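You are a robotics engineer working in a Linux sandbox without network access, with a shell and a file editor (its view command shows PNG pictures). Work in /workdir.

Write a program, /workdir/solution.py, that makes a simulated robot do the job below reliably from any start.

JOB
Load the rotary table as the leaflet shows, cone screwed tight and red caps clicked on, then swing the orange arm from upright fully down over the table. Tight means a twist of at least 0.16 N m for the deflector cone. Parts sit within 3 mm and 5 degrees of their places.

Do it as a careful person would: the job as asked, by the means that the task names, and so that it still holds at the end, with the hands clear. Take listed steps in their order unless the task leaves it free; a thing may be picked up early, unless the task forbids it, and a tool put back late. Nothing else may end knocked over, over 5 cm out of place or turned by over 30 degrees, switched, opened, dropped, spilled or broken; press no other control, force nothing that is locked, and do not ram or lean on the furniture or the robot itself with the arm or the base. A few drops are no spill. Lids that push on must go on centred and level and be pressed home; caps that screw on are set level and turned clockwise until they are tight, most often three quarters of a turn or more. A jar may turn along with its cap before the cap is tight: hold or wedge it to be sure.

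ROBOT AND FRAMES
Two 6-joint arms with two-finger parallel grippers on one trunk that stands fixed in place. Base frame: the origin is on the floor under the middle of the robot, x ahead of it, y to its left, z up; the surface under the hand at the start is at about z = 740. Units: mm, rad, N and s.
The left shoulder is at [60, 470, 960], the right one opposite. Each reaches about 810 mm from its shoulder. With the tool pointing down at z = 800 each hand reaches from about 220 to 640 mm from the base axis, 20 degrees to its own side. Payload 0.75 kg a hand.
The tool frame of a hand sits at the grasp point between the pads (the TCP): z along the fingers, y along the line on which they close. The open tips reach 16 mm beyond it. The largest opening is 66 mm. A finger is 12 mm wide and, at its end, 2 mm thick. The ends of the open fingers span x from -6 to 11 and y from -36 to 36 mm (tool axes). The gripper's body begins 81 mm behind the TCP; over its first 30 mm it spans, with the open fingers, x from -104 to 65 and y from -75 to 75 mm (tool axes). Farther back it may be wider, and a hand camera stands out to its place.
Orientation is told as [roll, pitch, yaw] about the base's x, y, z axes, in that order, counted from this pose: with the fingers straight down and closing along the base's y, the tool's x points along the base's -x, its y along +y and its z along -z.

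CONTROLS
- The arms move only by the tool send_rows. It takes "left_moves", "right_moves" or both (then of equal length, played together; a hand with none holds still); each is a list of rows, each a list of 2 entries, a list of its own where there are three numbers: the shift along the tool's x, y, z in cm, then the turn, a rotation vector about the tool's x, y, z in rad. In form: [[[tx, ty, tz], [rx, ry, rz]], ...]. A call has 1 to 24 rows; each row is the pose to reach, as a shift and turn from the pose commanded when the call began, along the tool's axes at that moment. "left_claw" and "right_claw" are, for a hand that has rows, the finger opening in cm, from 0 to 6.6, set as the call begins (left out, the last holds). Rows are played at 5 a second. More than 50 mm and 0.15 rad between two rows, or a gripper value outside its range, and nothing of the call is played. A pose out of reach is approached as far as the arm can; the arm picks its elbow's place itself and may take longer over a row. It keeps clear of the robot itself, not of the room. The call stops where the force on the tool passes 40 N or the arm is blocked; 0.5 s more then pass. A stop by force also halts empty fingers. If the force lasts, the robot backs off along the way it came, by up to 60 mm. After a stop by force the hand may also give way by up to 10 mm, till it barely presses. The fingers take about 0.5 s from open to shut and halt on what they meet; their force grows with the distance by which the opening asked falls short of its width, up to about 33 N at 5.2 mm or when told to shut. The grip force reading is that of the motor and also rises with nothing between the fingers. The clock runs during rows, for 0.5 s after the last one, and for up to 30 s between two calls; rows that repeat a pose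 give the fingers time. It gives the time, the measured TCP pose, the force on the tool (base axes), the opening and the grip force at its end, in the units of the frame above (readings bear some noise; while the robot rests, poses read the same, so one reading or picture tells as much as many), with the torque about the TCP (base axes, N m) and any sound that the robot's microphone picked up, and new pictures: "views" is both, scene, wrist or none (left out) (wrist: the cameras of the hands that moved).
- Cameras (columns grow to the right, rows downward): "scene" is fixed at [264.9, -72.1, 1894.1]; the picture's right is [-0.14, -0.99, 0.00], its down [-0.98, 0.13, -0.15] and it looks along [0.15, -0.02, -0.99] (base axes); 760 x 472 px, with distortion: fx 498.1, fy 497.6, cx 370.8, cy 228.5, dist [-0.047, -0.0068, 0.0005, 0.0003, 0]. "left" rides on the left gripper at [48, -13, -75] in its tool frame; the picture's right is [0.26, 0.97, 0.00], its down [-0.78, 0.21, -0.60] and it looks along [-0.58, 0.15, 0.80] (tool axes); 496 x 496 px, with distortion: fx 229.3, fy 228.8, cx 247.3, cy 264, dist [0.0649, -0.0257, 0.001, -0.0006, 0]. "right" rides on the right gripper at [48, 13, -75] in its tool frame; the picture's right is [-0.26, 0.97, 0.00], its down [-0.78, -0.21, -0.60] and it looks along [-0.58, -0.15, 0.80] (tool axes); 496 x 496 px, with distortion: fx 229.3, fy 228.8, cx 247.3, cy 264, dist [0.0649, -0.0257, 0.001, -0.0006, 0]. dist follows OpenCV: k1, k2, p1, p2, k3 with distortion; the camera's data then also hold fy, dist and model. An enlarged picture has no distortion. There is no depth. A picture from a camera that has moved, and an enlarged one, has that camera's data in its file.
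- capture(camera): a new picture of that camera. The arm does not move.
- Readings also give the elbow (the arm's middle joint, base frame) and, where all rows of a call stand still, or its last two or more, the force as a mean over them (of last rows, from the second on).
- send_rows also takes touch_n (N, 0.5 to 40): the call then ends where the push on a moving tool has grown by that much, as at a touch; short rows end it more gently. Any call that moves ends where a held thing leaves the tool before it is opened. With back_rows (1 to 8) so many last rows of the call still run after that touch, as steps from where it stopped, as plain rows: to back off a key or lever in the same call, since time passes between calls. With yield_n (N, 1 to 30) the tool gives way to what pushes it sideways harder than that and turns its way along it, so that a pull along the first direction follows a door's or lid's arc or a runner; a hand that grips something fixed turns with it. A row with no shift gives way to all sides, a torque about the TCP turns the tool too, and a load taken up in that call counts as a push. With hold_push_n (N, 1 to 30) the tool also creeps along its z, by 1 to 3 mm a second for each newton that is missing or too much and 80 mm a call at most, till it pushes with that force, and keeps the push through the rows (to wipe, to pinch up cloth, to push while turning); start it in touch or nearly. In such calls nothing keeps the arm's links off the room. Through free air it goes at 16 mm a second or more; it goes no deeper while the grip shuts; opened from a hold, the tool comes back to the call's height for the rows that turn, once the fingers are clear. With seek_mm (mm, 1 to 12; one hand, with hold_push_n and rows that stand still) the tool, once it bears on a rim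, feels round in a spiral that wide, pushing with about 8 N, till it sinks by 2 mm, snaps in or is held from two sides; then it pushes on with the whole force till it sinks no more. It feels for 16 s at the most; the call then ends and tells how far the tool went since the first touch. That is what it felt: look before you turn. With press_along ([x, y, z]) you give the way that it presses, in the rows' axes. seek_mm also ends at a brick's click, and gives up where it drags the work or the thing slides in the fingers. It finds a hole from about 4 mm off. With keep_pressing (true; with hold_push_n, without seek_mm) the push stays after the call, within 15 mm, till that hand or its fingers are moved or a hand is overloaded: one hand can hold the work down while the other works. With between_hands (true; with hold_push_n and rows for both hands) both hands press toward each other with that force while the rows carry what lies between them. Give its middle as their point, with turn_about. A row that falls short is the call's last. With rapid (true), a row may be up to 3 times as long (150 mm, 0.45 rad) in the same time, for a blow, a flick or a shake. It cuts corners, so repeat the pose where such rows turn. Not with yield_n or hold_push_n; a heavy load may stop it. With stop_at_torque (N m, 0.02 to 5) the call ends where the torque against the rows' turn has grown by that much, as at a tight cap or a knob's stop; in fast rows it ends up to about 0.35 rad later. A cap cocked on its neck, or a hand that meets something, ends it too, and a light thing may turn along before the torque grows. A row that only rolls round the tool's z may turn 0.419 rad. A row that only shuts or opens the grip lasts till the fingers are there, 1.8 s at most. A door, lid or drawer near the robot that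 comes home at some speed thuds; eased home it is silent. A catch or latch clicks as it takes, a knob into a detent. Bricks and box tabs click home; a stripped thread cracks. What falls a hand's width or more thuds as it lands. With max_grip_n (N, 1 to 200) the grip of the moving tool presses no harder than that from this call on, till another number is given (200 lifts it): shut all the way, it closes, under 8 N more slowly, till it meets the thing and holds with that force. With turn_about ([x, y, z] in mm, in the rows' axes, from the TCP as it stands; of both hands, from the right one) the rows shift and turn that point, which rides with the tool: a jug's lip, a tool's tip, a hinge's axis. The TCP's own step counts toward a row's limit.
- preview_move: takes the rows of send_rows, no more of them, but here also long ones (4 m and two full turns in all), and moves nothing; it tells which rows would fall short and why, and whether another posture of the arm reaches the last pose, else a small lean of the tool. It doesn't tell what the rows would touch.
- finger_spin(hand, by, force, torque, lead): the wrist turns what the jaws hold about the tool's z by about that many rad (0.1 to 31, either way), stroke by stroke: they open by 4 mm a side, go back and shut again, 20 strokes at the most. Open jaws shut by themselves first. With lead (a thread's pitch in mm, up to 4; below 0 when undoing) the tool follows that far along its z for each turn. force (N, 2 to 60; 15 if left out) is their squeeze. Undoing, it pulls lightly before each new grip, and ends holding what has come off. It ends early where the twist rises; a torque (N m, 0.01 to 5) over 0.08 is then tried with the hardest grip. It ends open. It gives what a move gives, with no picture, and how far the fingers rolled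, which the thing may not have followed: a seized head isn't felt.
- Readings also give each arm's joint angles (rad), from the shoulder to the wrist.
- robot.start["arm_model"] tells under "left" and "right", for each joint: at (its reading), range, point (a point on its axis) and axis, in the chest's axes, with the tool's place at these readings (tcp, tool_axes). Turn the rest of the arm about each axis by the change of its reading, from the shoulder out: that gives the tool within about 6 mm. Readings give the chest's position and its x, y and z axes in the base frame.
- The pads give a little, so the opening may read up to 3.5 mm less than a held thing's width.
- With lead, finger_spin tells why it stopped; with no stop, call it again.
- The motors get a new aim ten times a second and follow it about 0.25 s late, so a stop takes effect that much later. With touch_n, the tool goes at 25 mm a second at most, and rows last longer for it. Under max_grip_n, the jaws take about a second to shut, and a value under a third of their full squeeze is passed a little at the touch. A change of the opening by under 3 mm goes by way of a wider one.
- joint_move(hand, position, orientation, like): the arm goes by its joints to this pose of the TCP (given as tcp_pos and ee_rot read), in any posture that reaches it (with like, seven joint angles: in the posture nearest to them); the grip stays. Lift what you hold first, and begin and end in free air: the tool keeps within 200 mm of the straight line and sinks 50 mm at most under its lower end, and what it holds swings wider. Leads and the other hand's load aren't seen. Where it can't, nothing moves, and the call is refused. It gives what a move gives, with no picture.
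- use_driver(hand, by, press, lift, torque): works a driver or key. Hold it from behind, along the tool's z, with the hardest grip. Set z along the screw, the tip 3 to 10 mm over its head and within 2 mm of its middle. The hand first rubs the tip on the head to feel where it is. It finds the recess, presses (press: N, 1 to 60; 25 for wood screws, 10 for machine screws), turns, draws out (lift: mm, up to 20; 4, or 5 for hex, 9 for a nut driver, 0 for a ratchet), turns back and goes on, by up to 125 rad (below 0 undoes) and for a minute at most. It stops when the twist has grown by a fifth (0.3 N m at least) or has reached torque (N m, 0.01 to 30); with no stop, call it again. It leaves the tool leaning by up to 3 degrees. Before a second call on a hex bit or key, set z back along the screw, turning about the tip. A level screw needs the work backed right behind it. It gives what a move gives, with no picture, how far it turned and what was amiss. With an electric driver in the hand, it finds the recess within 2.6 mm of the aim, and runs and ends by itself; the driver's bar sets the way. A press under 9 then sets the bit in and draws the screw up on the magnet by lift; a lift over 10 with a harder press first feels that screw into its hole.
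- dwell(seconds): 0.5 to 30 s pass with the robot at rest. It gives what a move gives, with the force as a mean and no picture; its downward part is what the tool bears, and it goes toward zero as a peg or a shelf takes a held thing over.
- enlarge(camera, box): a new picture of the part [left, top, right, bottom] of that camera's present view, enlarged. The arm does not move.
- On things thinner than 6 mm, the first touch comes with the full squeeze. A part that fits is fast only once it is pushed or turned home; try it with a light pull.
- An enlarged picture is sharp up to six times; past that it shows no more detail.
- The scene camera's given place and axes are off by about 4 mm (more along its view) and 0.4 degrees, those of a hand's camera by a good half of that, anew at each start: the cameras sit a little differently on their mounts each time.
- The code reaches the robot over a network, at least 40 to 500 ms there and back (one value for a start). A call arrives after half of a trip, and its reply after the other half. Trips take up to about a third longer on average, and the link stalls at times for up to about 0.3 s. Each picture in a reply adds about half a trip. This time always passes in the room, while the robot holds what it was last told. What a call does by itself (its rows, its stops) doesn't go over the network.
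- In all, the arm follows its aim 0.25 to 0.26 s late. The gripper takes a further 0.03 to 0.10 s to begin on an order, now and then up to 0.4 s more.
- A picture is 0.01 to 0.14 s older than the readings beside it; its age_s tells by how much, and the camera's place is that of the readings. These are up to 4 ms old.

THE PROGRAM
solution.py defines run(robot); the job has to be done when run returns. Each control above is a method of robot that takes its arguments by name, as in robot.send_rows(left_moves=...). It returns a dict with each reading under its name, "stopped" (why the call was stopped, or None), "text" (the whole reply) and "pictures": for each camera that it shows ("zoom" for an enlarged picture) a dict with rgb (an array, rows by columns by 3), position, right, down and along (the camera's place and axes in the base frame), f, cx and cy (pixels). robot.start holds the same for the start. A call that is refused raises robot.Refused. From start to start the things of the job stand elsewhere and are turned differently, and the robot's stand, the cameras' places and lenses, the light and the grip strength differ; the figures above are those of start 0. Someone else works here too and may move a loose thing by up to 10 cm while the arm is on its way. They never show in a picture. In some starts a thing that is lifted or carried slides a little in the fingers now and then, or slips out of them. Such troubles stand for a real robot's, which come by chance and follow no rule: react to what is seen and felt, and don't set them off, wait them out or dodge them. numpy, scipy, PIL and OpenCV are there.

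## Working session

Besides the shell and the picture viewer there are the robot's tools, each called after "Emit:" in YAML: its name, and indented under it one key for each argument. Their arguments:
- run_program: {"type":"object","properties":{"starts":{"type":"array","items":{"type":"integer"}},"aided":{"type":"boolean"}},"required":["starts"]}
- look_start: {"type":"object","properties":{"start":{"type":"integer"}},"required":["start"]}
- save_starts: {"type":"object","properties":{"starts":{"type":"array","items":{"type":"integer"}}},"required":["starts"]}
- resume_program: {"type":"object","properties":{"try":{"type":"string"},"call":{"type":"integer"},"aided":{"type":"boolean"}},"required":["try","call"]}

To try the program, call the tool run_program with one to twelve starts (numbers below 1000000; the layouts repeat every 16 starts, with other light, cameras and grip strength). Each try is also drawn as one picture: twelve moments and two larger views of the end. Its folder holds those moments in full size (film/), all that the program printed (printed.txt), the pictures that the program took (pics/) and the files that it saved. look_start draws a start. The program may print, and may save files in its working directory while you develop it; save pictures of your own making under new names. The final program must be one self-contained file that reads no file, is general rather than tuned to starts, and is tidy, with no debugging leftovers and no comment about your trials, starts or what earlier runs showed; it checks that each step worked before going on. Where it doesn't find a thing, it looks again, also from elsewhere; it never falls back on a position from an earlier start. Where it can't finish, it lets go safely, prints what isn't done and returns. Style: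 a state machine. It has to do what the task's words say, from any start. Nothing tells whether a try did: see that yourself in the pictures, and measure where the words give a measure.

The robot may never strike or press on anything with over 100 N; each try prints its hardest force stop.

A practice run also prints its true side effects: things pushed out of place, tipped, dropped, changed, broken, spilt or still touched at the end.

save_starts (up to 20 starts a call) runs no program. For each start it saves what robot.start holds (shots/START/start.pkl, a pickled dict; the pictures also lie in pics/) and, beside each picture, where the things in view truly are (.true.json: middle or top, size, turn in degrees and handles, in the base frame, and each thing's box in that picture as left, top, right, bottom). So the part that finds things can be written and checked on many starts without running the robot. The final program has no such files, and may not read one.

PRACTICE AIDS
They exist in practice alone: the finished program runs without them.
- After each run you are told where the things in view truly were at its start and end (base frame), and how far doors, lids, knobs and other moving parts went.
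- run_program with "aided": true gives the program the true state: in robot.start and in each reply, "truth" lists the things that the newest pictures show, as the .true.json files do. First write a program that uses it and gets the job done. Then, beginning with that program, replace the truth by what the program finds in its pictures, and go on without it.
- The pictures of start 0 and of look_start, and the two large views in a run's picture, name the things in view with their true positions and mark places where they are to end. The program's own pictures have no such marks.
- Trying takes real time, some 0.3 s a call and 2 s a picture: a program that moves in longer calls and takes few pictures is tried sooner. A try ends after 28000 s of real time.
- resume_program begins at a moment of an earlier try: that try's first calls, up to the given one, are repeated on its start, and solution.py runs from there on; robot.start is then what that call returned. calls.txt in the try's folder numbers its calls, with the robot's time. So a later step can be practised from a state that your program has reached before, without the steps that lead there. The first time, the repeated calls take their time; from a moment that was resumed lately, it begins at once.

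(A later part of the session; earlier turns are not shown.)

```bash
cd /workdir; cat src/47_finding.py src/50_arm.py
```

```text
# ---------------------------------------------------------------- finding things in pictures

LEAST_SCORE = 0.17
SURE_SCORE = 0.29


def seek_rings(view, eyes, centre, span, turns):
    """Rough pose of the rotary table in the camera's axes, from its painted rings.

    It lies within span of centre, and the camera's pose is about one of eyes.
    """
    ticks = np.arange(-span - 116, span + 116.1, 2.0)
    x, y = np.meshgrid(ticks + centre[0], ticks + centre[1])
    plane = np.stack([x, y, np.full_like(x, centre[2])], -1)
    stencils = np.zeros((len(turns), 2, 117, 117), np.float32)
    for stencil, turn in zip(stencils, turns):
        for k, place in enumerate(SOCKETS @ about_z(turn).T):
            middle = np.round((place[:2] / 2 + 58) * 16).astype(int)
            cv2.circle(stencil[k % 2], middle.tolist(), int(4 * sum(RING_RADII[RING_COLOUR[k]])), 1, 2, shift=4)
    best, found = -np.inf, None
    for eye in eyes:
        points = apply(inverse(eye), plane)
        pixels = view.pixels(points)
        seen = view.inside(pixels) & (points[..., 2] > 10)
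        paints = [np.clip(sample(view.layer(colour), pixels) - 8, 0, 12) * seen for colour in RING_COLOUR[:2]]
        lines = [cv2.GaussianBlur(p, (0, 0), 1) - cv2.GaussianBlur(p, (0, 0), 4) for p in paints]
        for stencil, turn in zip(stencils, turns):
            score = sum(cv2.matchTemplate(lines[k].astype(np.float32), stencil[k], cv2.TM_CCORR) for k in (0, 1))
            _, top, _, spot = cv2.minMaxLoc(score)
            if top > best:
                best = top
                found = inverse(eye) @ pose(about_z(turn), centre + np.r_[2 * np.array(spot) - span, 0])
    return found


def cells(centre, half, span):
    """Middles of squares, span to either side, that cover a rectangle."""
    counts = np.ceil(np.asarray(half) / span - 1e-6).astype(int)
    return [centre + [x * span, y * span, 0] for x, y in product(*(range(1 - n, n, 2) for n in counts))]


def from_above(view, centre, half, grain):
    """The picture as a camera in the same place would take it looking straight down, at grain mm a pixel."""
    x, y = np.meshgrid(centre[0] + np.arange(-half[0], half[0], grain), centre[1] - np.arange(-half[1], half[1], grain))
    points = apply(inverse(view.eye), np.stack([x, y, np.full_like(x, centre[2])], -1))
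    eye = view.eye[:3, 3]
    return View({"rgb": sample(view.rgb, view.pixels(points)), "f": (eye[2] - centre[2]) / grain,
                 "cx": (eye[0] - x[0, 0]) / grain, "cy": (y[0, 0] - eye[1]) / grain, "position": eye,
                 "right": [1, 0, 0], "down": [0, -1, 0], "along": [0, 0, -1]})


def find_fixture(view, fixture, world):
    """The pose of a fixture on the bench round the rotary table, or None."""
    centre, half = world.table[:3, 3] + [70, 0, BENCH_Z - DISC_Z], np.array([280, 490])
    if fixture.bulk:
        rough, span, grain = view, 70.0, 4.0
    else:
        rough, span, grain = from_above(view, centre, half + 140, 2.0), 140.0, 2.0
    tries = [found for spot in cells(centre, half, span) for turn in np.radians(np.arange(-16, 16.1, grain * 0.8))
             for found in slide(rough, fixture.outline, pose(about_z(turn), spot), span + 5, grain, count=3)
             if world.is_bare(found[1][:3, 3], view.eye[:3, 3])]
    fits = [view.eye @ fit_edges(view, fixture.outline, inverse(view.eye) @ placed, [8, 8, 1, 0.003, 0.003, 0.04],
                                 (4, 3, 2, 2)).placed for _, placed in sorted(tries, key=lambda t: -t[0])[:12]]
    score, placed = max(((support(view, fixture.outline, placed, 2.0) or 0, placed) for placed in fits),
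                        key=lambda t: t[0], default=(0, None))
    note("fixture", fixture.name, score, placed[:3, 3] - world.table[:3, 3], np.degrees(rotvec(placed[:3, :3])[2]))
    return placed if score > LEAST_SCORE else None


def refine_fixture(view, fixture, placed):
    """A fixture's pose from a closer picture."""
    starts = [shifted(placed, [x, y, 0]) for x, y in product((-6, -3, 0, 3, 6), repeat=2)]
    fits = [fit_edges(view, fixture.outline, inverse(view.eye) @ start, [4, 4, 0.3, 0.002, 0.002, 0.04], (5, 3, 2, 2))
            for start in starts]
    return view.eye @ max(fits, key=lambda fit: fit.share).placed


def has_colour(view, shape, placed, hulls=()):
    """Whether a part at that pose would be in plain view, and the picture has its colour there."""
    to_eye = inverse(view.eye)
    points = apply(to_eye @ placed, shape.middle + 0.8 * (shape.cloud - shape.middle))
    seen = view.inside(view.pixels(points)) & (points[:, 2] > 10)
    for hull in hulls:
        seen &= ~hull.hides(np.zeros(3), points)
    if seen.mean() < 0.3:
        return False
    pixels = view.pixels(points[seen])[None]
    red, blue = (np.median(sample(view.layer(name), pixels)) for name in ("red", "blue"))
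    if shape.colour == "red" or red > 12 or blue > 12:
        return shape.colour == "red" and red > 20
    middle = apply(to_eye @ placed, shape.middle)
    around = view.pixels(middle + circle(max(shape.radius, shape.height / 2) * 1.6, 0, 24))[None]
    light = np.percentile(sample(view.rgb, around).max(-1), 65)
    own = sample(view.rgb, pixels).max(-1)
    return np.median(own) < 0.7 * light if shape.colour == "dark" else np.percentile(own, 80) > 0.55 * light


def refine(view, shape, placed, sigma, hulls=(), slack=2.0):
    """Fits a part to the picture, from up to slack mm off. sigma tells how far it may be from placed:
    sideways, in height, in tilt about a level axis across it, and in any other way."""
    scale = view.focal[0] / np.linalg.norm(apply(placed, shape.middle) - view.eye[:3, 3])
    centred = pose(about_z(np.arctan2(placed[1, 2], placed[0, 2])), apply(placed, shape.middle))
    inner = inverse(centred) @ placed
    upright = abs(placed[2, 2]) > 0.99
    side, height, tilt = sigma
    turns = [tilt, tilt, 0.2] if upright else [tilt, max(tilt, 0.1), 0.2]
    step = max(0.8, 1.2 / scale)
    fit = fit_edges(view, lambda eye: shape.outline(apply(inverse(inner), eye), step).moved(inner),
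                    inverse(view.eye) @ centred, [side, side, height] + turns,
                    np.maximum(scale * slack * np.array([1, 0.75, 0.5, 0.3, 0.2, 0.15]), 1.5), hulls)
    placed = view.eye @ fit.placed @ inner
    return Part(shape, placed, support(view, shape.outline, placed, 0.5, hulls) or 0.0)


def covers(view, hull, part):
    """The share of a part that lies in line with a hull, as seen from the camera."""
    eye = view.eye[:3, 3]
    return hull.hides(eye, eye + 3 * (part.cloud - eye)).mean()


def overlap(view, a, b):
    """Whether two finds cannot both be true."""
    return (covers(view, a.hull, b) > 0.6 or covers(view, b.hull, a) > 0.6
            or (a.hull.distance(b.cloud) < -2).mean() > 0.25)


def shapes_worth_trying(view, shapes, spot, span):
    """The shapes whose colour, and some edges, show near a spot."""
    region = box(*([c - span - 12, c + span + 12] for c in spot[:2]), (spot[2], spot[2] + 30)).corners
    points = apply(inverse(view.eye), region)
    pixels = np.clip(view.pixels(points), 0, view.size).astype(int)
    window = np.s_[pixels[:, 1].min():pixels[:, 1].max(), pixels[:, 0].min():pixels[:, 0].max()]
    free = view.free[window] > 0
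    least = 60 * (view.focal[0] / points[:, 2].mean()) ** 2
    if points[:, 2].min() < 10 or free.sum() < 4 * least:
        return []
    shown = {"red": (view.layer("red")[window][free] > 20).sum() > least,
             "dark": (view.rgb[window][free].max(-1) < 0.6 * np.median(view.rgb[::8, ::8].max(-1))).sum() > 4 * least,
             "steel": (np.linalg.norm(view.slants(1)[window][free], axis=-1) > 0.5).sum() > 0.25 * least}
    return [shape for shape in shapes if shown[shape.colour]]


def search(view, world, shapes, centre, half, fallen):
    """All that looks like one of the shapes, upright or fallen, in a rectangle of the surface that centre lies on."""
    view = world.unexplained(view)
    distance = np.linalg.norm(centre - view.eye[:3, 3])
    span, eye = min(0.05 * distance + 8, 60.0, max(half)), view.eye[:3, 3]
    step = max(1.2, 1.5 * distance / view.focal[0])
    hulls = view.fingers + [hull.moved(inverse(view.eye)) for hull in world.bulk]
    found = []
    for spot in cells(centre, half, span):
        for shape in shapes_worth_trying(view, shapes, spot, span):
            for tilt in shape.tilts[1:] if fallen else shape.tilts[:1]:
                tries = [hit for heading in shape.postures(tilt) for hit in
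                         slide(view, lambda e: shape.outline(e, step), shape.resting(tilt, heading, spot), span + 2, 1.0, count=5)]
                taken = []
                for score, placed in sorted(tries, key=lambda t: -t[0])[:30]:
                    middle = apply(placed, shape.middle)
                    rise = world.floor(middle) - spot[2]
                    if score < 0.7 * LEAST_SCORE or abs(rise) > 12 or len(taken) > 5:
                        continue
                    placed = shifted(placed, (eye - middle) * rise / (eye - middle)[2])
                    if any(gap(placed, other)[0] < 6 for other in taken) or not has_colour(view, shape, placed, hulls):
                        continue
                    taken.append(placed)
                    part = refine(view, shape, placed, (4, 1.0, 0.01), hulls, 2.0 if tilt == 0 else 3.0)
                    if part.score > LEAST_SCORE and world.has_room_for(part):
                        part.view = view
                        found.append(part)
    return found


def adopt(world, finds, least=LEAST_SCORE):
    """Takes the best finds into the world, as many of each shape as are still missing."""
    for part in sorted(finds, key=lambda part: -part.score):
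        refuted = any(other.shape is part.shape and np.linalg.norm(other.middle - part.middle) < 8 for other in world.refuted)
        if (part.score >= least and part.shape in world.missing() and not refuted
                and not any(overlap(part.view, part, other) for other in world.parts)):
            world.parts.append(part)


def find_parts(world, areas):
    """Seeks the missing parts in areas given as (picture, centre, half): upright ones first, then fallen ones."""
    finds = []
    for fallen, least in ((False, SURE_SCORE), (True, LEAST_SCORE)):
        finds += [part for view, centre, half in areas for part in search(view, world, world.missing(), centre, half, fallen)]
        adopt(world, finds, least)
    return finds
# ---------------------------------------------------------------- the arms

JOINT_STIFFNESS = np.array([43.0, 265.0, 227.0, 10.0, 37.0, 10.4])  # N m per rad
SAG_PER_TORQUE = np.array([0.0, 2.45, 1.9, 10.0, 3.0, 0.0]) * 1e-3
DEAD_BAND = np.array([2.5, 4.0, 7.0, 3.0, 4.0, 4.3]) * 1e-3
DEAD_BAND_PER_TORQUE = np.array([0.0, 1.25, 0.0, 0.0, 0.0, 0.0]) * 1e-3
FULL_OPENING = 66.0

# Calibration: joint offsets, shift of the shoulder, shift and turn of the camera on its mount.
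CALIBRATION_SIGMA = np.r_[[0.02] * 3, [0.06] * 3, 10.0, 10.0, 2.0, [2.0] * 3, [0.004] * 3]


class Trouble(Exception):
    """A step did not go as it should."""


class Link:
    """The robot, with its newest readings kept."""

    def __init__(self, robot):
        self.robot = robot
        self.readings = dict(robot.start)

    def call(self, control, **arguments):
        try:
            reply = getattr(self.robot, control)(**arguments)
        except self.robot.Refused as refusal:
            raise Trouble(f"{control} was refused: {refusal}") from None
        if "time" in reply:
            self.readings = reply
        return reply

    def picture(self, camera, window=None):
        if window is None:
            return View(self.call("capture", camera=camera)["pictures"][camera])
        return View(self.call("enlarge", camera=camera, box=[int(v) for v in window])["pictures"]["zoom"])


def gravity_torque(side, q):
    tool, points, axes = chain(side, q)
    bodies = [(1, 0.8, points[1] + 0.68 * (points[2] - points[1])),
              (2, 0.75, points[2] + 0.52 * (points[3] - points[2])),
              (4, 0.1, points[4] + 45 * tool[:3, 2]), (5, 0.85, apply(tool, [-12, 0, -95]))]
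    torque = np.zeros(6)
    for last, mass, centre in bodies:
        arm = centre - points
        torque += 9.81e-3 * mass * (arm[:, 0] * axes[:, 1] - arm[:, 1] * axes[:, 0]) * (np.arange(6) <= last)
    return torque


class Arm:
    """One arm. Poses are true poses in the world; q are motor angles."""

    def __init__(self, link, side):
        self.link, self.side = link, side
        self.lens = View(link.readings["pictures"][side])
        self.calibration = np.zeros(15)
        self.sightings = []
        self.command = None
        self.heading = np.zeros(6)  # the side of its dead band that each joint last moved to
        self.opening = FULL_OPENING

    # What is read

    def read(self, name):
        return self.link.readings[f"{self.side}_{name}"]

    def read_pose(self):
        return pose(Rotation.from_euler("xyz", self.read("ee_rot")).as_matrix() @ DOWN, self.read("tcp_pos"))

    @property
    def q(self):
        coarse = np.delete(self.read("joint angles"), 2) * JOINT_SIGN[self.side]
        fine = solve_joints(self.side, self.read_pose(), coarse)
        return fine if fine is not None and np.abs(fine - coarse).max() < 0.02 else coarse

    @property
    def width(self):
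        return self.read("gripper_width")

    # Calibration

    def tool(self, q=None, calibration=None):
        c = self.calibration if calibration is None else calibration
        return shifted(forward(self.side, (self.q if q is None else q) + c[:6]), c[6:9])

    def mount(self, calibration=None):
        c = self.calibration if calibration is None else calibration
        return pose(rot(c[12:]), c[9:12]) @ nominal_mount(self.side)

    def joints(self, tool, near=None):
        """Motor angles that put the tool at a pose, or None."""
        q = solve_joints(self.side, shifted(tool, -self.calibration[6:9]), near)
        if q is None or joint_room(q - self.calibration[:6]) < 0.01 or q[2] < 0.35:
            return None
        return q - self.calibration[:6]

    def learn(self, q, table, fit):
        """Takes in one sighting of the rotary table and fits the calibration anew."""
        noise = fit.spread + np.diag([0.3, 0.3, 0.3, 0.0012, 0.0012, 0.001]) ** 2
        self.sightings.append((q, inverse(table), fit.placed, np.linalg.cholesky(np.linalg.inv(noise)).T))
        self.sightings = self.sightings[:8] + self.sightings[8:][-8:]

        def misfit(x):
            c = x * CALIBRATION_SIGMA
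            mount, errors = self.mount(c), [x]
            for angles, to_table, placed, weight in self.sightings:
                error = to_table @ self.tool(angles, c) @ mount @ placed
                errors.append(weight @ np.r_[error[:3, 3], rotvec(error[:3, :3])])
            return np.concatenate(errors)

        x = least_squares(misfit, self.calibration / CALIBRATION_SIGMA, loss="soft_l1", f_scale=2.5,
                          max_nfev=12, xtol=1e-3).x
        self.calibration = x * CALIBRATION_SIGMA

    # Looking

    def look(self, points=None, zoom=4.0):
        """A picture from the hand, enlarged round the given world points; its eye is the true one."""
        window = None
        eye = self.tool() @ self.mount()
        if points is not None:
            pixels = np.clip(self.lens.pixels(apply(inverse(eye), points)), 0, self.lens.size)
            low, high = pixels.min(0), pixels.max(0)
            half = max((high - low).max(), self.lens.size[0] / zoom) / 2
            if half < 0.4 * self.lens.size[0]:
                middle = np.clip((low + high) / 2, half, self.lens.size - half)
                window = np.r_[middle - half, middle + half]
        view = self.link.picture(self.side, window)
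        read = solve_joints(self.side, view.eye @ inverse(nominal_mount(self.side)), self.q)
        view.q = self.q if read is None or np.abs(read - self.q).max() > 0.03 else (read + self.q) / 2
        view.tool = self.tool(view.q)
        view.eye = view.tool @ self.mount()
        view.fingers = [hull.moved(inverse(self.mount())) for hull in finger_hulls(self.width)]
        return view

    # Moving

    def jump(self, q):
        """Goes to a posture by the robot's own joint move, which also sets the command anew."""
        target = forward(self.side, q)
        reply = self.link.call("joint_move", hand=self.side, position=target[:3, 3].tolist(),
                               orientation=Rotation.from_matrix(target[:3, :3] @ DOWN).as_euler("xyz").tolist(),
                               like=np.insert(q * JOINT_SIGN[self.side], 2, 0.0).tolist())
        self.command = self.read_pose() if reply["stopped"] else target
        self.heading = np.zeros(6)
        if reply["stopped"]:
            raise Trouble(reply["stopped"])

    def send(self, commands, opening=None, **options):
        """Plays commanded poses as rows. Returns why it was stopped, or None."""
        rows = []
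        for target in commands:
            last = rows[-1] if rows else self.command
            distance, angle = gap(last, target)
            parts = int(max(distance / 48, angle / 0.145)) + 1
            rows += [blend(last, target, (k + 1) / parts) for k in range(parts)]
        if opening is not None:
            self.opening = float(np.clip(opening, 0, FULL_OPENING))
            options[f"{self.side}_claw"] = self.opening / 10
        for first in range(0, len(rows), 24):
            chunk = rows[first:first + 24]
            steps = [inverse(self.command) @ target for target in chunk]
            options[f"{self.side}_moves"] = [[(s[:3, 3] / 10).tolist(), rotvec(s[:3, :3]).tolist()] for s in steps]
            reply = self.link.call("send_rows", **options)
            if reply["stopped"]:
                self.command, self.heading = self.read_pose(), np.zeros(6)
                return reply["stopped"]
            self.command = pose(rot(rotvec(chunk[-1][:3, :3])), chunk[-1][:3, 3])
        return None

    def lead(self, q, heading):
        """How far the command must lie from q for the joints to come to rest there."""
        torque = gravity_torque(self.side, q)
        return heading * (DEAD_BAND + DEAD_BAND_PER_TORQUE * np.abs(torque)) - SAG_PER_TORQUE * torque

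    def follow(self, path, speed=200.0, opening=None, trim=False, push=None, rest=0, **options):
        """Goes through motor postures, making up for sag and friction.

        With trim, what the readings show beyond that is made up for too. push is a force in N and
        the world point where it acts; it is built up at the last posture.
        """
        start = self.q
        nodes = np.array([start] + list(path))
        tools = [forward(self.side, q) for q in nodes]
        lengths = [max(d, 330 * a, 150 * np.abs(dq).max(), 1e-3)
                   for (d, a), dq in zip(map(gap, tools, tools[1:]), np.diff(nodes, axis=0))]
        marks = np.r_[0, np.cumsum(np.divide(lengths, speed))]
        count = int(np.ceil(marks[-1] / 0.2))
        shares = np.r_[0.4, [1.0] * (count - 1), 0.5, 0.2] if count > 2 else np.ones(count)
        spots = np.cumsum(shares) / shares.sum() * marks[-1]
        postures = np.stack([np.interp(spots, marks, nodes[:, j]) for j in range(6)], 1)
        commanded = solve_joints(self.side, self.command, start)
        extra = np.zeros(6)
        if trim and commanded is not None:
            extra = np.clip(commanded - start - self.lead(start, self.heading), -0.012, 0.012)
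        commands, before = [], start
        for q in postures:
            self.heading = np.clip(self.heading + (q - before) / 0.0008, -1, 1)
            extra = extra * np.exp(-np.abs(q - before) / 0.08)
            aim, before = q + self.lead(q, self.heading) + extra, q
            commands.append(aim)
        if push is not None:
            force, point = push
            local = apply(tools[-1] @ inverse(self.tool(before)), point)
            bend = jacobian(self.side, before, local)[:3].T @ force / 1000 / JOINT_STIFFNESS
            count = int(np.ceil(np.linalg.norm(force) / 5))
            commands += [aim + bend * (k + 1) / count for k in range(count)]
        commands += commands[-1:] * rest
        return self.send([forward(self.side, q) for q in commands], opening, **options)

    def line_to(self, target, start=None, near=None, step=12.0):
        """Motor postures along a straight line to a pose, or None."""
        start = self.tool() if start is None else start
        near = self.q if near is None else near
        distance, angle = gap(start, target)
        count = int(max(distance / step, angle / 0.1)) + 1
        path = []
        for k in range(count):
            q = self.joints(blend(start, target, (k + 1) / count), near)
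            if q is None or np.abs(q - near).max() > 0.9:
                return None
            path.append(q)
            near = q
        return path

    def move(self, target, speed=80.0, **options):
        path = self.line_to(target)
        if path is None:
            raise Trouble("a pose is out of reach")
        stopped = self.follow(path, speed, **options)
        if stopped:
            raise Trouble(stopped)

    def settle(self, target, point, tolerance=0.7, tries=5):
        """Creeps up on a pose until the given point of the tool is where it should be."""
        for _ in range(tries):
            error = apply(self.tool(), point) - apply(target, point)
            if np.hypot(error[0], error[1]) < tolerance and abs(error[2]) < 2.5 * tolerance:
                break
            self.move(target, 40.0, trim=True, rest=1)
        return apply(self.tool(), point) - apply(target, point)

    def set_jaws(self, opening, rows=2, **options):
        return self.send([self.command] * rows, opening, **options)
```

```bash
cd /workdir; cat src/55_route.py src/60_grasps.py src/70_setup.py
```

```text
# ---------------------------------------------------------------- routes through free air

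PARK = {side: solve_joints(side, pose(hand_axes(-1.5 * s), [30, 230 * s, 1100])) for side, s in (("left", 1), ("right", -1))}
DRAWN_IN = np.array([0.0, 0.25, 1.5, 0.0, 1.3, 0.0])  # a posture in which the arm can swing past everything
LEVERAGE = np.array([650.0, 650.0, 450.0, 200.0, 250.0, 110.0])  # how far a joint moves the hand, in mm per rad


class Air:
    """The free space for an arm on its way between two postures; near them it may be as tight as they are."""

    def __init__(self, arm, obstacles, opening, load, ends, margin):
        self.arm, self.obstacles, self.opening, self.load, self.margin = arm, obstacles, opening, load, margin
        self.ends = [(arm.tool(q), self.room(q)) for q in ends]

    def room(self, q):
        return min(self.obstacles.clearance(self.arm.side, self.arm.tool(q), self.opening, self.load),
                   self.obstacles.arm_clearance(self.arm.side, q + self.arm.calibration[:6]))

    def spare(self, q):
        tool = self.arm.tool(q)
        return self.room(q) - min([self.margin] + [tight - 1.5 + self.margin / 120 * gap(tool, end)[0] for end, tight in self.ends])

    def reach(self, a, b):
        """The share of the straight way between two postures that is free."""
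        length, free, share = np.abs(b - a) @ LEVERAGE + 1e-6, 0.0, 0.0
        while free < 1 and (spare := self.spare(a + share * (b - a))) >= 0:
            free, share = share, min(share + max(2 * spare, 10.0) / length, 1.0)
        return free

    def is_free(self, nodes):
        return all(q is not None for q in nodes) and all(self.reach(a, b) == 1 for a, b in zip(nodes, nodes[1:]))


def raised(arm, q, level, pull):
    """The posture with the hand at least at that level and nearer to the shoulder by at least pull."""
    tool = arm.tool(q)
    inward = unit((SHOULDER[arm.side] - tool[:3, 3]) * [1, 1, 0])
    postures = (arm.joints(shifted(tool, max(level - tool[2, 3], 0) * UP + (pull + more) * inward), q) for more in (0, 15, 40, 80))
    return next((found for found in postures if found is not None), None)


def plain_route(air, start, goal):
    """Up, in, across, out and down, as low and short as is free."""
    for level, pull in ((0, 0), (870, 0), (900, 80), (950, 0), (950, 170), (1040, 220)):
        nodes = [start] + [raised(air.arm, q, level, p) for q, p in ((start, 0), (start, pull), (goal, pull), (goal, 0))] + [goal]
        if air.is_free(nodes):
            return nodes
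    return None


def winding_route(air, start, goal):
    """Grows branching ways from both ends, towards the drawn-in posture, until they meet; then cuts corners."""
    random = np.random.default_rng(0)
    trees = [[[start]], [[goal]]]

    def grow(tree, target):
        way = min(tree, key=lambda way: np.abs(way[-1] - target) @ LEVERAGE)
        share = air.reach(way[-1], target)
        if share > 0:
            tree.append(way + [way[-1] + (1 if share == 1 else 0.7 * share) * (target - way[-1])])
        return share

    for turn in range(600):
        own, other = trees[turn % 2], trees[1 - turn % 2]
        end = own[random.integers(len(own))][-1]
        hub = DRAWN_IN + end * [1, 0, 0, 0, 0, 1] + random.normal(0, 0.3, 6)
        target = end + random.uniform() ** 2 * (hub - end) + random.normal(0, 1, 6) * random.choice([8, 25, 60]) / LEVERAGE
        if grow(own, np.clip(target, JOINT_LOW + 0.03, JOINT_HIGH - 0.03)) > 0 and grow(other, own[-1][-1]) == 1:
            nodes = trees[0][-1] + trees[1][-1][-2::-1]
            short = [0]
            while short[-1] < len(nodes) - 1:
                here = short[-1]
                short.append(next(k for k in range(len(nodes) - 1, here, -1) if k == here + 1 or air.is_free([nodes[here], nodes[k]])))
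            return [nodes[k] for k in short]
    return None


def plan_route(arm, obstacles, goal, opening, load=None, start=None, margin=16.0):
    """Postures that lead to the goal, and the speed that the room allows at each; or None."""
    start = arm.q if start is None else start
    for planner, share in ((plain_route, 1.0), (winding_route, 1.0), (winding_route, 0.5)):
        air = Air(arm, obstacles, opening, load, (start, goal), margin * share)
        nodes = planner(air, start, goal)
        if nodes:
            path = [q for a, b in zip(nodes, nodes[1:]) for q in np.linspace(a, b, int(np.abs(b - a) @ LEVERAGE / 60) + 2)[1:]]
            return path, np.clip([9 * air.room(q) for q in path], 60, 240)
    return None


def travel(arm, obstacles, goal, opening, load=None, margin=16.0):
    """Takes an arm to a posture through free air. An empty hand opens as told on the way."""
    route = plan_route(arm, obstacles, goal, opening if load else max(opening, arm.width), load, margin=margin)
    if route is None:
        raise Trouble(f"the {arm.side} arm finds no free way")
    stopped = arm.follow(*route, None if load else opening, rest=1)
    if stopped:
        raise Trouble(stopped)
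# ---------------------------------------------------------------- choosing grasps

PINCH = np.array([2.5, 0.0, 12.0])  # the spot between the fingertips that holds a part, in the tool frame
LEANS = (0.0, 0.3, 0.55, 0.7, 0.85, 1.0, 1.2, 1.5, 1.8, 2.1, 2.35)
SPINS = [pose(about_z(angle)) for angle in np.arange(24) * np.pi / 12]
LEAST_ROOM = 2.0
PICK_RISE = 48.0
RELAY_COST = 7.0  # what putting a part down on the way is worth, in the measure of Reach.cost


class Grip:
    """A way to hold a part: pinched at a height and aside from its axis, the tool leaning against that axis."""

    def __init__(self, shape, height, lean, aside=0.0):
        axes = hand_axes(0.0, lean).T
        self.held = pose(axes, PINCH - axes @ [aside, 0, height])
        self.width = 2 * shape.radius_at(height)
        self.cost = 2.5 * abs(lean) + 1.5 * (lean < 0) + 0.7 * (height != shape.pinches[0])


GRIPS = {shape: [Grip(shape, height, lean) for height in shape.pinches for lean in {s * a for a in LEANS for s in (1, -1)}]
         for shape in NEEDED}


class Reach:
    """A tool pose at which an arm takes or leaves a part. It comes straight in from hover, which lies away from there."""

    def __init__(self, arm, tool, away, opening, room, cost):
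        self.arm, self.tool, self.away, self.opening, self.room, self.cost = arm, tool, away, opening, room, cost
        self.hover = arm.joints(shifted(tool, away))


def strain(q):
    """How ill a posture suits fine work."""
    if q is None or q[2] < 0.55 or abs(q[4]) < 0.2 or joint_room(q * [1, 0, 1, 1, 1, 1]) < 0.15:
        return np.inf
    return (15 * max(q[1] - 1.1, 0) + 5 * max(1.0 - q[2], 0) + 1.2 * abs(q[3]) + 6 * max(0.6 - abs(q[4]), 0)
            + 0.25 * abs(q[5]))


def strain_along(arm, tool, away, limit=np.inf):
    """The strain at a tool pose, if the arm can come there straight from away."""
    low = arm.joints(tool) if tool[2, 2] < -0.3 else None
    if strain(low) >= limit:
        return np.inf
    high = arm.joints(shifted(tool, away))
    return strain(low) if strain(high) < np.inf and np.abs(high - low).max() < 0.6 else np.inf


def room_along(arm, obstacles, tool, away, opening, least=LEAST_ROOM):
    room = obstacles.arm_clearance(arm.side, arm.joints(tool) + arm.calibration[:6]) - 3
    for share in (0, 0.3, 0.65, 1):
        if room >= least:
            room = min(room, obstacles.clearance(arm.side, shifted(tool, share * away), opening))
    return room


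def best_reach(arm, obstacles, placed, held, width, rise, limit=np.inf):
    """The best way for an arm to have a held part at a pose, if one costs less than limit."""
    if np.linalg.norm(placed[:3, 3] - SHOULDER[arm.side]) > 830:
        return None
    best, tools = None, placed @ np.array(SPINS) @ inverse(held)
    for cost, tool in sorted(((strain_along(arm, tool, rise * UP, limit), tool) for tool in tools), key=lambda t: t[0]):
        for spare, extra in ((14, 0.0), (8, 2.0)):
            if cost + extra < limit:
                opening = min(width + spare, FULL_OPENING)
                room = room_along(arm, obstacles, tool, rise * UP, opening)
                total = cost + extra + max(9 - room, 0) ** 2 / 8
                if room >= LEAST_ROOM and total < limit:
                    best, limit = Reach(arm, tool, rise * UP, opening, room, total), total
    return best


def best_of(arm, places, held, width, limit=np.inf):
    """Of places given as (label, obstacles, pose, rise, cost) the best one to reach, as (cost, label, reach)."""
    best = None
    for label, obstacles, placed, rise, cost in places:
        reach = best_reach(arm, obstacles, placed, held, width, rise, limit - cost)
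        if reach:
            limit = cost + reach.cost
            best = limit, label, reach
    return best


def tight_pick(arm, obstacles, part, random):
    """A grip and a reach for a part in a corner, from all the ways to turn, roll and shift the hand; or None."""
    shape, placed = part.shape, part.shape.squared(part.placed)
    radius, cloud = shape.radius_at(shape.pinches[0]), part.cloud
    high = np.array([4.0, 1.3 + min(part.tilt, 1.2), min(0.45, 5 / radius), shape.pinches[-1] + 1, 0.27 * radius + 0.5, 14, 1.0])
    low = np.r_[-high[:3], shape.pinches[0], -high[4], 4, -high[6]]

    def attempt(x):
        spin, lean, roll, height, aside, spare, slant = x
        grip = Grip(shape, height, lean, aside)
        tool = placed @ pose(about_z(spin)) @ inverse(grip.held) @ pose(rot([roll, 0, 0]), PINCH) @ pose(None, -PINCH)
        points = apply(inverse(tool), cloud) - PINCH
        across = points[(points[:, 2] < 8) & (np.abs(points[:, 0]) < 10 + abs(aside)), 1]
        tool = tool @ pose(None, [0, (across.max() + across.min()) / 2, 0])
        away = 36 * rot(slant * tool[:3, 1]) @ unit(UP - tool[:3, 1] * tool[2, 1])
        opening, effort = min(np.ptp(across) + spare, FULL_OPENING), strain_along(arm, tool, away)
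        if effort == np.inf:
            return -np.inf, x, None, None
        room = room_along(arm, obstacles, tool, away, opening, -12)
        merit = min(room, spare / 2 + 0.5) - 1.5 * abs(roll) - 0.1 * abs(aside) - 0.5 * abs(slant) - 0.08 * effort
        return merit, x, grip, Reach(arm, tool, away, opening, room, effort)

    tries = sorted(map(attempt, random.uniform(low, high, (4000, 7))), key=lambda t: -t[0])[:8]
    for count, step in ((8, 0.12), (5, 0.06), (3, 0.04), (2, 0.02), (1, 0.01)):
        tries = [found for found in tries[:count] if found[3]]
        for k, _ in product(range(len(tries)), range(70)):
            x = tries[k][1] + random.normal(0, step, 7) * np.r_[1, 1, 1, 3 * (high - low)[3:]]
            tries[k] = max(tries[k], attempt(np.clip(x, low, high)), key=lambda t: t[0])
        tries.sort(key=lambda t: -t[0])
    return tries[0][2:] if tries and tries[0][3].room > -1.5 else None


class Move:
    """A part to be taken with a grip and brought to a slot."""

    def __init__(self, part, grip, pick, slot, cost):
        self.part, self.grip, self.pick, self.slot, self.cost = part, grip, pick, slot, cost
        self.arm = pick.arm


class Planner:
    """Chooses which part goes where next, by which arm and with which grip."""

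    def __init__(self, world, arms):
        self.world, self.arms = world, arms
        self.setbacks = []  # the grips that have failed
        self.settled = set()  # the loose parts that can wait for their turn, or that cannot be helped
        self.random = np.random.default_rng(0)

    def targets(self, part, slots):
        """For each arm, the slots as places for best_of. An arm fills first what the other one reaches worst."""
        rooms, places = [self.world.around(part, slot.placed) for slot in slots], {}
        for arm in self.arms:
            other = SHOULDER[arm.side] * [1, -1, 1]
            spans = np.array([np.linalg.norm(slot.placed[:3, 3] - other) * (slot.guide is not None) for slot in slots])
            places[arm] = [(slot, room, slot.placed, max(slot.entry + 24, 40.0), slot.cost + 0.006 * (spans.max() - span))
                           for slot, room, span in zip(slots, rooms, spans)]
        return places

    def best_move(self, parts, slots, limit=np.inf, poses=None):
        """The cheapest way to bring one of the parts, all of one shape, to one of the slots."""
        if not slots:
            return None
        shape, best, targets = parts[0].shape, None, self.targets(parts[0], slots)
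        poses = poses or [shape.squared(part.placed) for part in parts]
        sources = [(part, self.world.around(part, placed), placed, PICK_RISE, 0.0) for part, placed in zip(parts, poses)]
        choices = [(grip.cost + 2.0 * self.setbacks.count(grip), grip, arm) for grip in GRIPS[shape] for arm in self.arms]
        for base, grip, arm in sorted(choices, key=lambda choice: choice[0]):
            pick = base < limit and best_of(arm, sources, grip.held, grip.width, limit - base)
            place = pick and best_of(arm, targets[arm], grip.held, grip.width, limit - base - pick[0])
            if place:
                limit = base + pick[0] + place[0]
                best = Move(pick[1], grip, pick[2], place[1], limit)
        return best

    def can_take(self, part, world):
        placed = part.shape.squared(part.placed)
        obstacles = world.around(part, placed)
        return any(best_reach(arm, obstacles, placed, grip.held, grip.width, PICK_RISE)
                   for grip in GRIPS[part.shape] for arm in self.arms)

    def stops(self, part, tilt, clear_of=None):
        """Places on the bench where a part could rest at a tilt, handy to the arms and with room round them."""
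        world, shape, centre = self.world, part.shape, self.world.table[:3, 3]
        obstacles = world.obstacles(part)
        grid = np.array(cells(centre, (260, 520), 10.0))
        room = cKDTree(obstacles.points[:, :2]).query(grid[:, :2])[0]
        inside = -world.border.distance(grid * [1, 1, 0])
        shoulders = {min(SHOULDER, key=lambda side: np.linalg.norm(SHOULDER[side] - point)) for point in (part.middle, centre)}
        costs = (sum(np.maximum(np.linalg.norm((grid - SHOULDER[side])[:, :2], axis=1) - 470, 0) for side in shoulders)
                 + 0.2 * np.linalg.norm(grid - centre, axis=1) - 3 * np.minimum(room, 55) - 3 * np.minimum(inside, 45)) / 100
        usable = (room > shape.radius + 14) & (inside > shape.radius + 4 + 15 * (tilt > 0))
        if clear_of is not None:
            usable &= np.linalg.norm((grid - clear_of)[:, :2], axis=1) > 120
        spots, slots = [], []
        for k in np.flatnonzero(usable)[np.argsort(costs[usable])]:
            spot = np.r_[grid[k, :2], world.floor(grid[k])]
            if len(slots) < 12 + 12 * (tilt > 0) and spot[2] < BENCH_Z + 5 and all(np.linalg.norm(spot - s) > 45 for s in spots):
                spots.append(spot)
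                poses = [shape.resting(tilt, heading, spot) for heading in (np.arange(8) * np.pi / 4 if tilt else [0.0])]
                slots += [Slot(shape, placed, cost=costs[k] - costs[usable].min()) for placed in poses
                          if obstacles.tree.query(apply(placed, shape.cloud))[0].min() > 8]
        return slots

    def best_relay(self, part, slots, limit=np.inf):
        """The cheapest move to a free spot from where the part can go on to one of the slots."""
        best = None
        for tilt in part.shape.tilts[part.shape.tilts < part.tilt + 0.5] if self.can_take(part, self.world) else []:
            for stop in self.stops(part, tilt):
                first = self.best_move([part], [stop], limit - RELAY_COST)
                second = first and self.best_move([part], slots, limit - RELAY_COST - first.cost, [stop.placed])
                if second:
                    first.cost += RELAY_COST + second.cost
                    best, limit = first, first.cost - 1.5
            if best:
                break
        return best

    def put_aside(self, part, most_tilt, clear_of=None):
        """A move that sets a part down on a free spot, as nearly upright as can be."""
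        moves = (self.best_move([part], self.stops(part, tilt, clear_of)) for tilt in part.shape.tilts if tilt < most_tilt)
        return next(filter(None, moves), None)

    def best_place(self, arm, part, held, width, slots):
        """Where a held part goes, as (cost, slot, reach): to one of the slots, or else to a free spot."""
        for tilt in [None, *part.shape.tilts]:
            places = slots if tilt is None else self.stops(part, tilt)
            place = places and best_of(arm, self.targets(part, places)[arm], held, width)
            if place:
                return place
        return None

    def free_up(self, part, slots):
        """A move for a part that no plain grip serves: it is tipped half-way up, a neighbour is set aside,
        or it is taken by whatever grip has room."""
        move = self.put_aside(part, part.tilt - 0.5)
        for other in sorted(self.world.loose(), key=lambda other: np.linalg.norm(other.middle - part.middle))[1:]:
            if not move and np.linalg.norm(other.middle - part.middle) < 90:
                move = self.put_aside(other, other.tilt + 0.5, part.middle)
        if move:
            return move
        obstacles = self.world.around(part, part.placed)
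        picks = filter(None, (tight_pick(arm, obstacles, part, self.random) for arm in self.arms))
        for grip, pick in sorted(picks, key=lambda found: -found[1].room):
            place = self.best_place(pick.arm, part, grip.held, grip.width, slots)
            if place:
                return Move(part, grip, pick, place[1], pick.cost + place[0])
        return None

    def is_urgent(self, part):
        """Whether a loose part lies on the rotary table, or could not be taken once that is loaded."""
        if self.world.floor(part.middle) == DISC_Z:
            return True
        later = copy(self.world)
        last = next(k for k, step in enumerate(later.steps) if any(slot.shape is part.shape for slot in step))
        later.parts = [Part(slot.shape, slot.placed) for step in later.steps[:last + 1] for slot in step]
        return np.linalg.norm(part.middle - later.table[:3, 3]) < 300 and not self.can_take(part, later)

    def next_move(self):
        """What to carry next, or None where nothing can be done."""
        slots = {shape: [slot for slot in self.world.open_slots() if slot.shape is shape] for shape in NEEDED}
        for part in self.world.loose():
            if part not in self.settled and self.is_urgent(part):
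                move = (self.best_move([part], slots[part.shape]) or self.put_aside(part, part.tilt + 0.5)
                        or self.free_up(part, slots[part.shape]))
                if move:
                    return move
            self.settled.add(part)
        best, due = None, [part for part in self.world.loose() if slots[part.shape]]
        for shape in NEEDED:
            if parts := self.world.loose(shape):
                best = self.best_move(parts, slots[shape], best.cost if best else np.inf) or best
        for part in due:
            if not best or (best.cost > RELAY_COST + 4 and best.slot.guide):
                best = self.best_relay(part, slots[part.shape], best.cost if best else np.inf) or best
        return best or next(filter(None, (self.free_up(part, slots[part.shape]) for part in due)), None)
# ---------------------------------------------------------------- getting to know the workplace

TILE = np.array([90.0, 180.0])  # half the size of the pieces in which the scene camera's picture is searched
SIGHTINGS = 6


class Overhead:
    """The scene camera, set right by the rotary table."""

    def __init__(self, link):
        self.link = link
        self.lens = None
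        self.eye = None

    def look(self, points, zoom=6.0):
        """An enlarged picture round the given world points."""
        pixels = np.clip(self.lens.pixels(apply(inverse(self.eye), points)), 0, self.lens.size)
        low, high = pixels.min(0), pixels.max(0)
        half = max(((high - low) / self.lens.size).max(), 1 / zoom) * self.lens.size / 2
        middle = np.clip((low + high) / 2, half, self.lens.size - half)
        view = self.link.picture("scene", np.r_[middle - half, middle + half])
        view.eye = self.eye
        return view

    def find_table(self):
        """The pose of the rotary table, which from then on fixes the world's frame."""
        self.lens = self.link.picture("scene")
        self.eye = self.lens.eye
        rough = seek_rings(self.lens, [self.eye], np.array([480, -100, DISC_Z]), 450, np.radians(np.arange(-28, 29, 4)))
        view = self.look(apply(self.eye @ rough, circle(125)))
        fit = fit_edges(view, lambda eye: RINGS, rough, [20, 20, 12, 0.007, 0.007, 0.1], (14, 9, 6, 4, 3, 2, 2))
        if fit.share < 0.35:
            raise Trouble("the rotary table was not found")
        seen = self.eye @ fit.placed
        ray = seen[:3, 3] - self.eye[:3, 3]
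        table = pose(about_z(np.arctan2(seen[1, 0], seen[0, 0])), seen[:3, 3] + ray * (DISC_Z - seen[2, 3]) / ray[2])
        self.eye = self.lens.eye = table @ inverse(fit.placed)
        return table

    def find_fixtures(self, world):
        for fixture in FIXTURES:
            placed = find_fixture(self.lens, fixture, world)
            if placed is None:
                raise Trouble(f"the {fixture.name} was not found")
            if not fixture.bulk:
                placed = refine_fixture(self.look(apply(placed, fixture.cloud * 1.3)), fixture, placed)
            world.add_fixture(fixture, placed)

    def areas(self, world):
        """Enlarged pictures of the bench round the rotary table, as (picture, centre, half)."""
        areas = []
        for x, y in product((-130, 50, 230), (-360, 0, 360)):
            centre = apply(world.table, [x, y, BENCH_Z - DISC_Z])
            corners = box(*((-h - 25, h + 25) for h in TILE), (0, 48)).corners + centre
            areas.append((self.look(corners), centre, TILE))
        return areas


def sight_table(arm, world, rough):
    """Looks at the rings from the hand and improves the arm's calibration. True if that worked."""
    centre = world.table[:3, 3]
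    distance = np.linalg.norm(centre - (arm.tool() @ arm.mount())[:3, 3])
    view = arm.look(centre + circle(125 + 0.12 * distance * rough))
    placed = inverse(view.eye) @ world.table
    scale = max(view.focal[0] / distance, 0.8)
    if rough:
        eyes = [shifted(view.eye, rise * UP) @ pose(rot([pitch, 0, roll]))
                for rise, pitch, roll in product((-30, -15, 0, 15, 30), (-0.09, -0.03, 0.03, 0.09), (-0.07, 0, 0.07))]
        turns = rotvec(world.table[:3, :3])[2] + np.radians([-7, -3.5, 0, 3.5, 7])
        placed = fit_edges(view, lambda eye: RINGS, seek_rings(view, eyes, centre, 40 + distance // 16 * 2, turns),
                           [20, 20, 20, 0.1, 0.1, 0.1], scale * np.array([8, 6, 5, 4])).placed
    hulls = view.fingers + [hull.moved(placed) for hull in TABLE_KNOBS + TABLE_BULK[1:]]
    fit = fit_edges(view, lambda eye: RINGS, placed, [10, 10, 10, 0.05, 0.05, 0.05], (4 * scale, 2.5 * scale, 3, 2, 2), hulls)
    good = fit.share > 0.45 and fit.count > 110
    note("sight", arm.side, view, fit, world.table, good)
    if good:
        arm.learn(view.q, world.table, fit)
    return good


def viewpoints(arm, table, obstacles):
    """Postures from which the hand's camera sees the rings well."""
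    found, centre = [], table[:3, 3]
    outward = np.arctan2(*(centre - SHOULDER[arm.side])[1::-1])
    fingers = [hull.moved(inverse(arm.mount())) for hull in finger_hulls(FULL_OPENING)]
    low, high = [-2.3, 0.1, 0.0, -0.5, -0.4, -0.9], [2.3, 1.1, 1.0, 0.5, 0.4, 0.9]
    for turn, slant, share, lean, roll, twist in np.random.default_rng(0).uniform(low, high, (6000, 6)):
        distance = 190 + 380 * share * slant ** 2
        axes = hand_axes(outward + turn, slant + lean - 0.3) @ rot([roll, 0, 0]) @ about_z(twist)
        eye = centre - distance * (about_z(outward + turn) @ [np.sin(slant), 0, -np.cos(slant)])
        tool = pose(axes, eye - axes @ arm.mount()[:3, 3])
        q = arm.joints(tool)
        if len(found) < 150 and q is not None and q[4] > 0.3 and joint_room(q) > 0.15:
            points = apply(inverse(tool @ arm.mount()), apply(table, SOCKETS))
            seen = arm.lens.inside(arm.lens.pixels(points), 40) & (points[:, 2] > 10)
            seen &= ~np.any([hull.hides(np.zeros(3), points, 2) for hull in fingers], axis=0)
            room = min(obstacles.clearance(arm.side, tool, FULL_OPENING), obstacles.arm_clearance(arm.side, q))
            if seen.sum() >= 5 and room >= 39:
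                found.append(q)
    return found


def calibrate(arm, world):
    """Shows the rings to the hand's camera from the postures that tell the most. True if enough were seen."""
    def slopes(q):
        placed = inverse(arm.tool(q) @ arm.mount()) @ world.table
        noise = np.repeat([0.4, 0.002], 3) * (np.linalg.norm(placed[:3, 3]) / 220) ** 1.5
        errors = [inverse(world.table) @ arm.tool(q, c) @ arm.mount(c) @ placed
                  for c in arm.calibration + np.diag(CALIBRATION_SIGMA) / 100]
        return np.array([np.r_[e[:3, 3], rotvec(e[:3, :3])] / noise * 100 for e in errors]).T

    def worth(choice):
        q, slope = choice
        return np.linalg.slogdet(known + slope.T @ slope)[1] - 0.5 * np.abs(q - arm.q).max()

    obstacles = world.obstacles(floor=BENCH_Z + 95)
    choices = [(q, slopes(q)) for q in viewpoints(arm, world.table, obstacles)]
    known = np.eye(len(CALIBRATION_SIGMA))
    for _ in range(2 * SIGHTINGS):
        if len(arm.sightings) >= SIGHTINGS or not choices:
            break
        choices.sort(key=worth)
        q, slope = choices.pop()
        route = plan_route(arm, obstacles, q, FULL_OPENING, margin=38.0 if len(arm.sightings) < 2 else 24.0)
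        if route and not arm.follow(*route, FULL_OPENING, rest=2) and sight_table(arm, world, len(arm.sightings) < 3):
            known = known + slope.T @ slope
    return len(arm.sightings) >= 4
```

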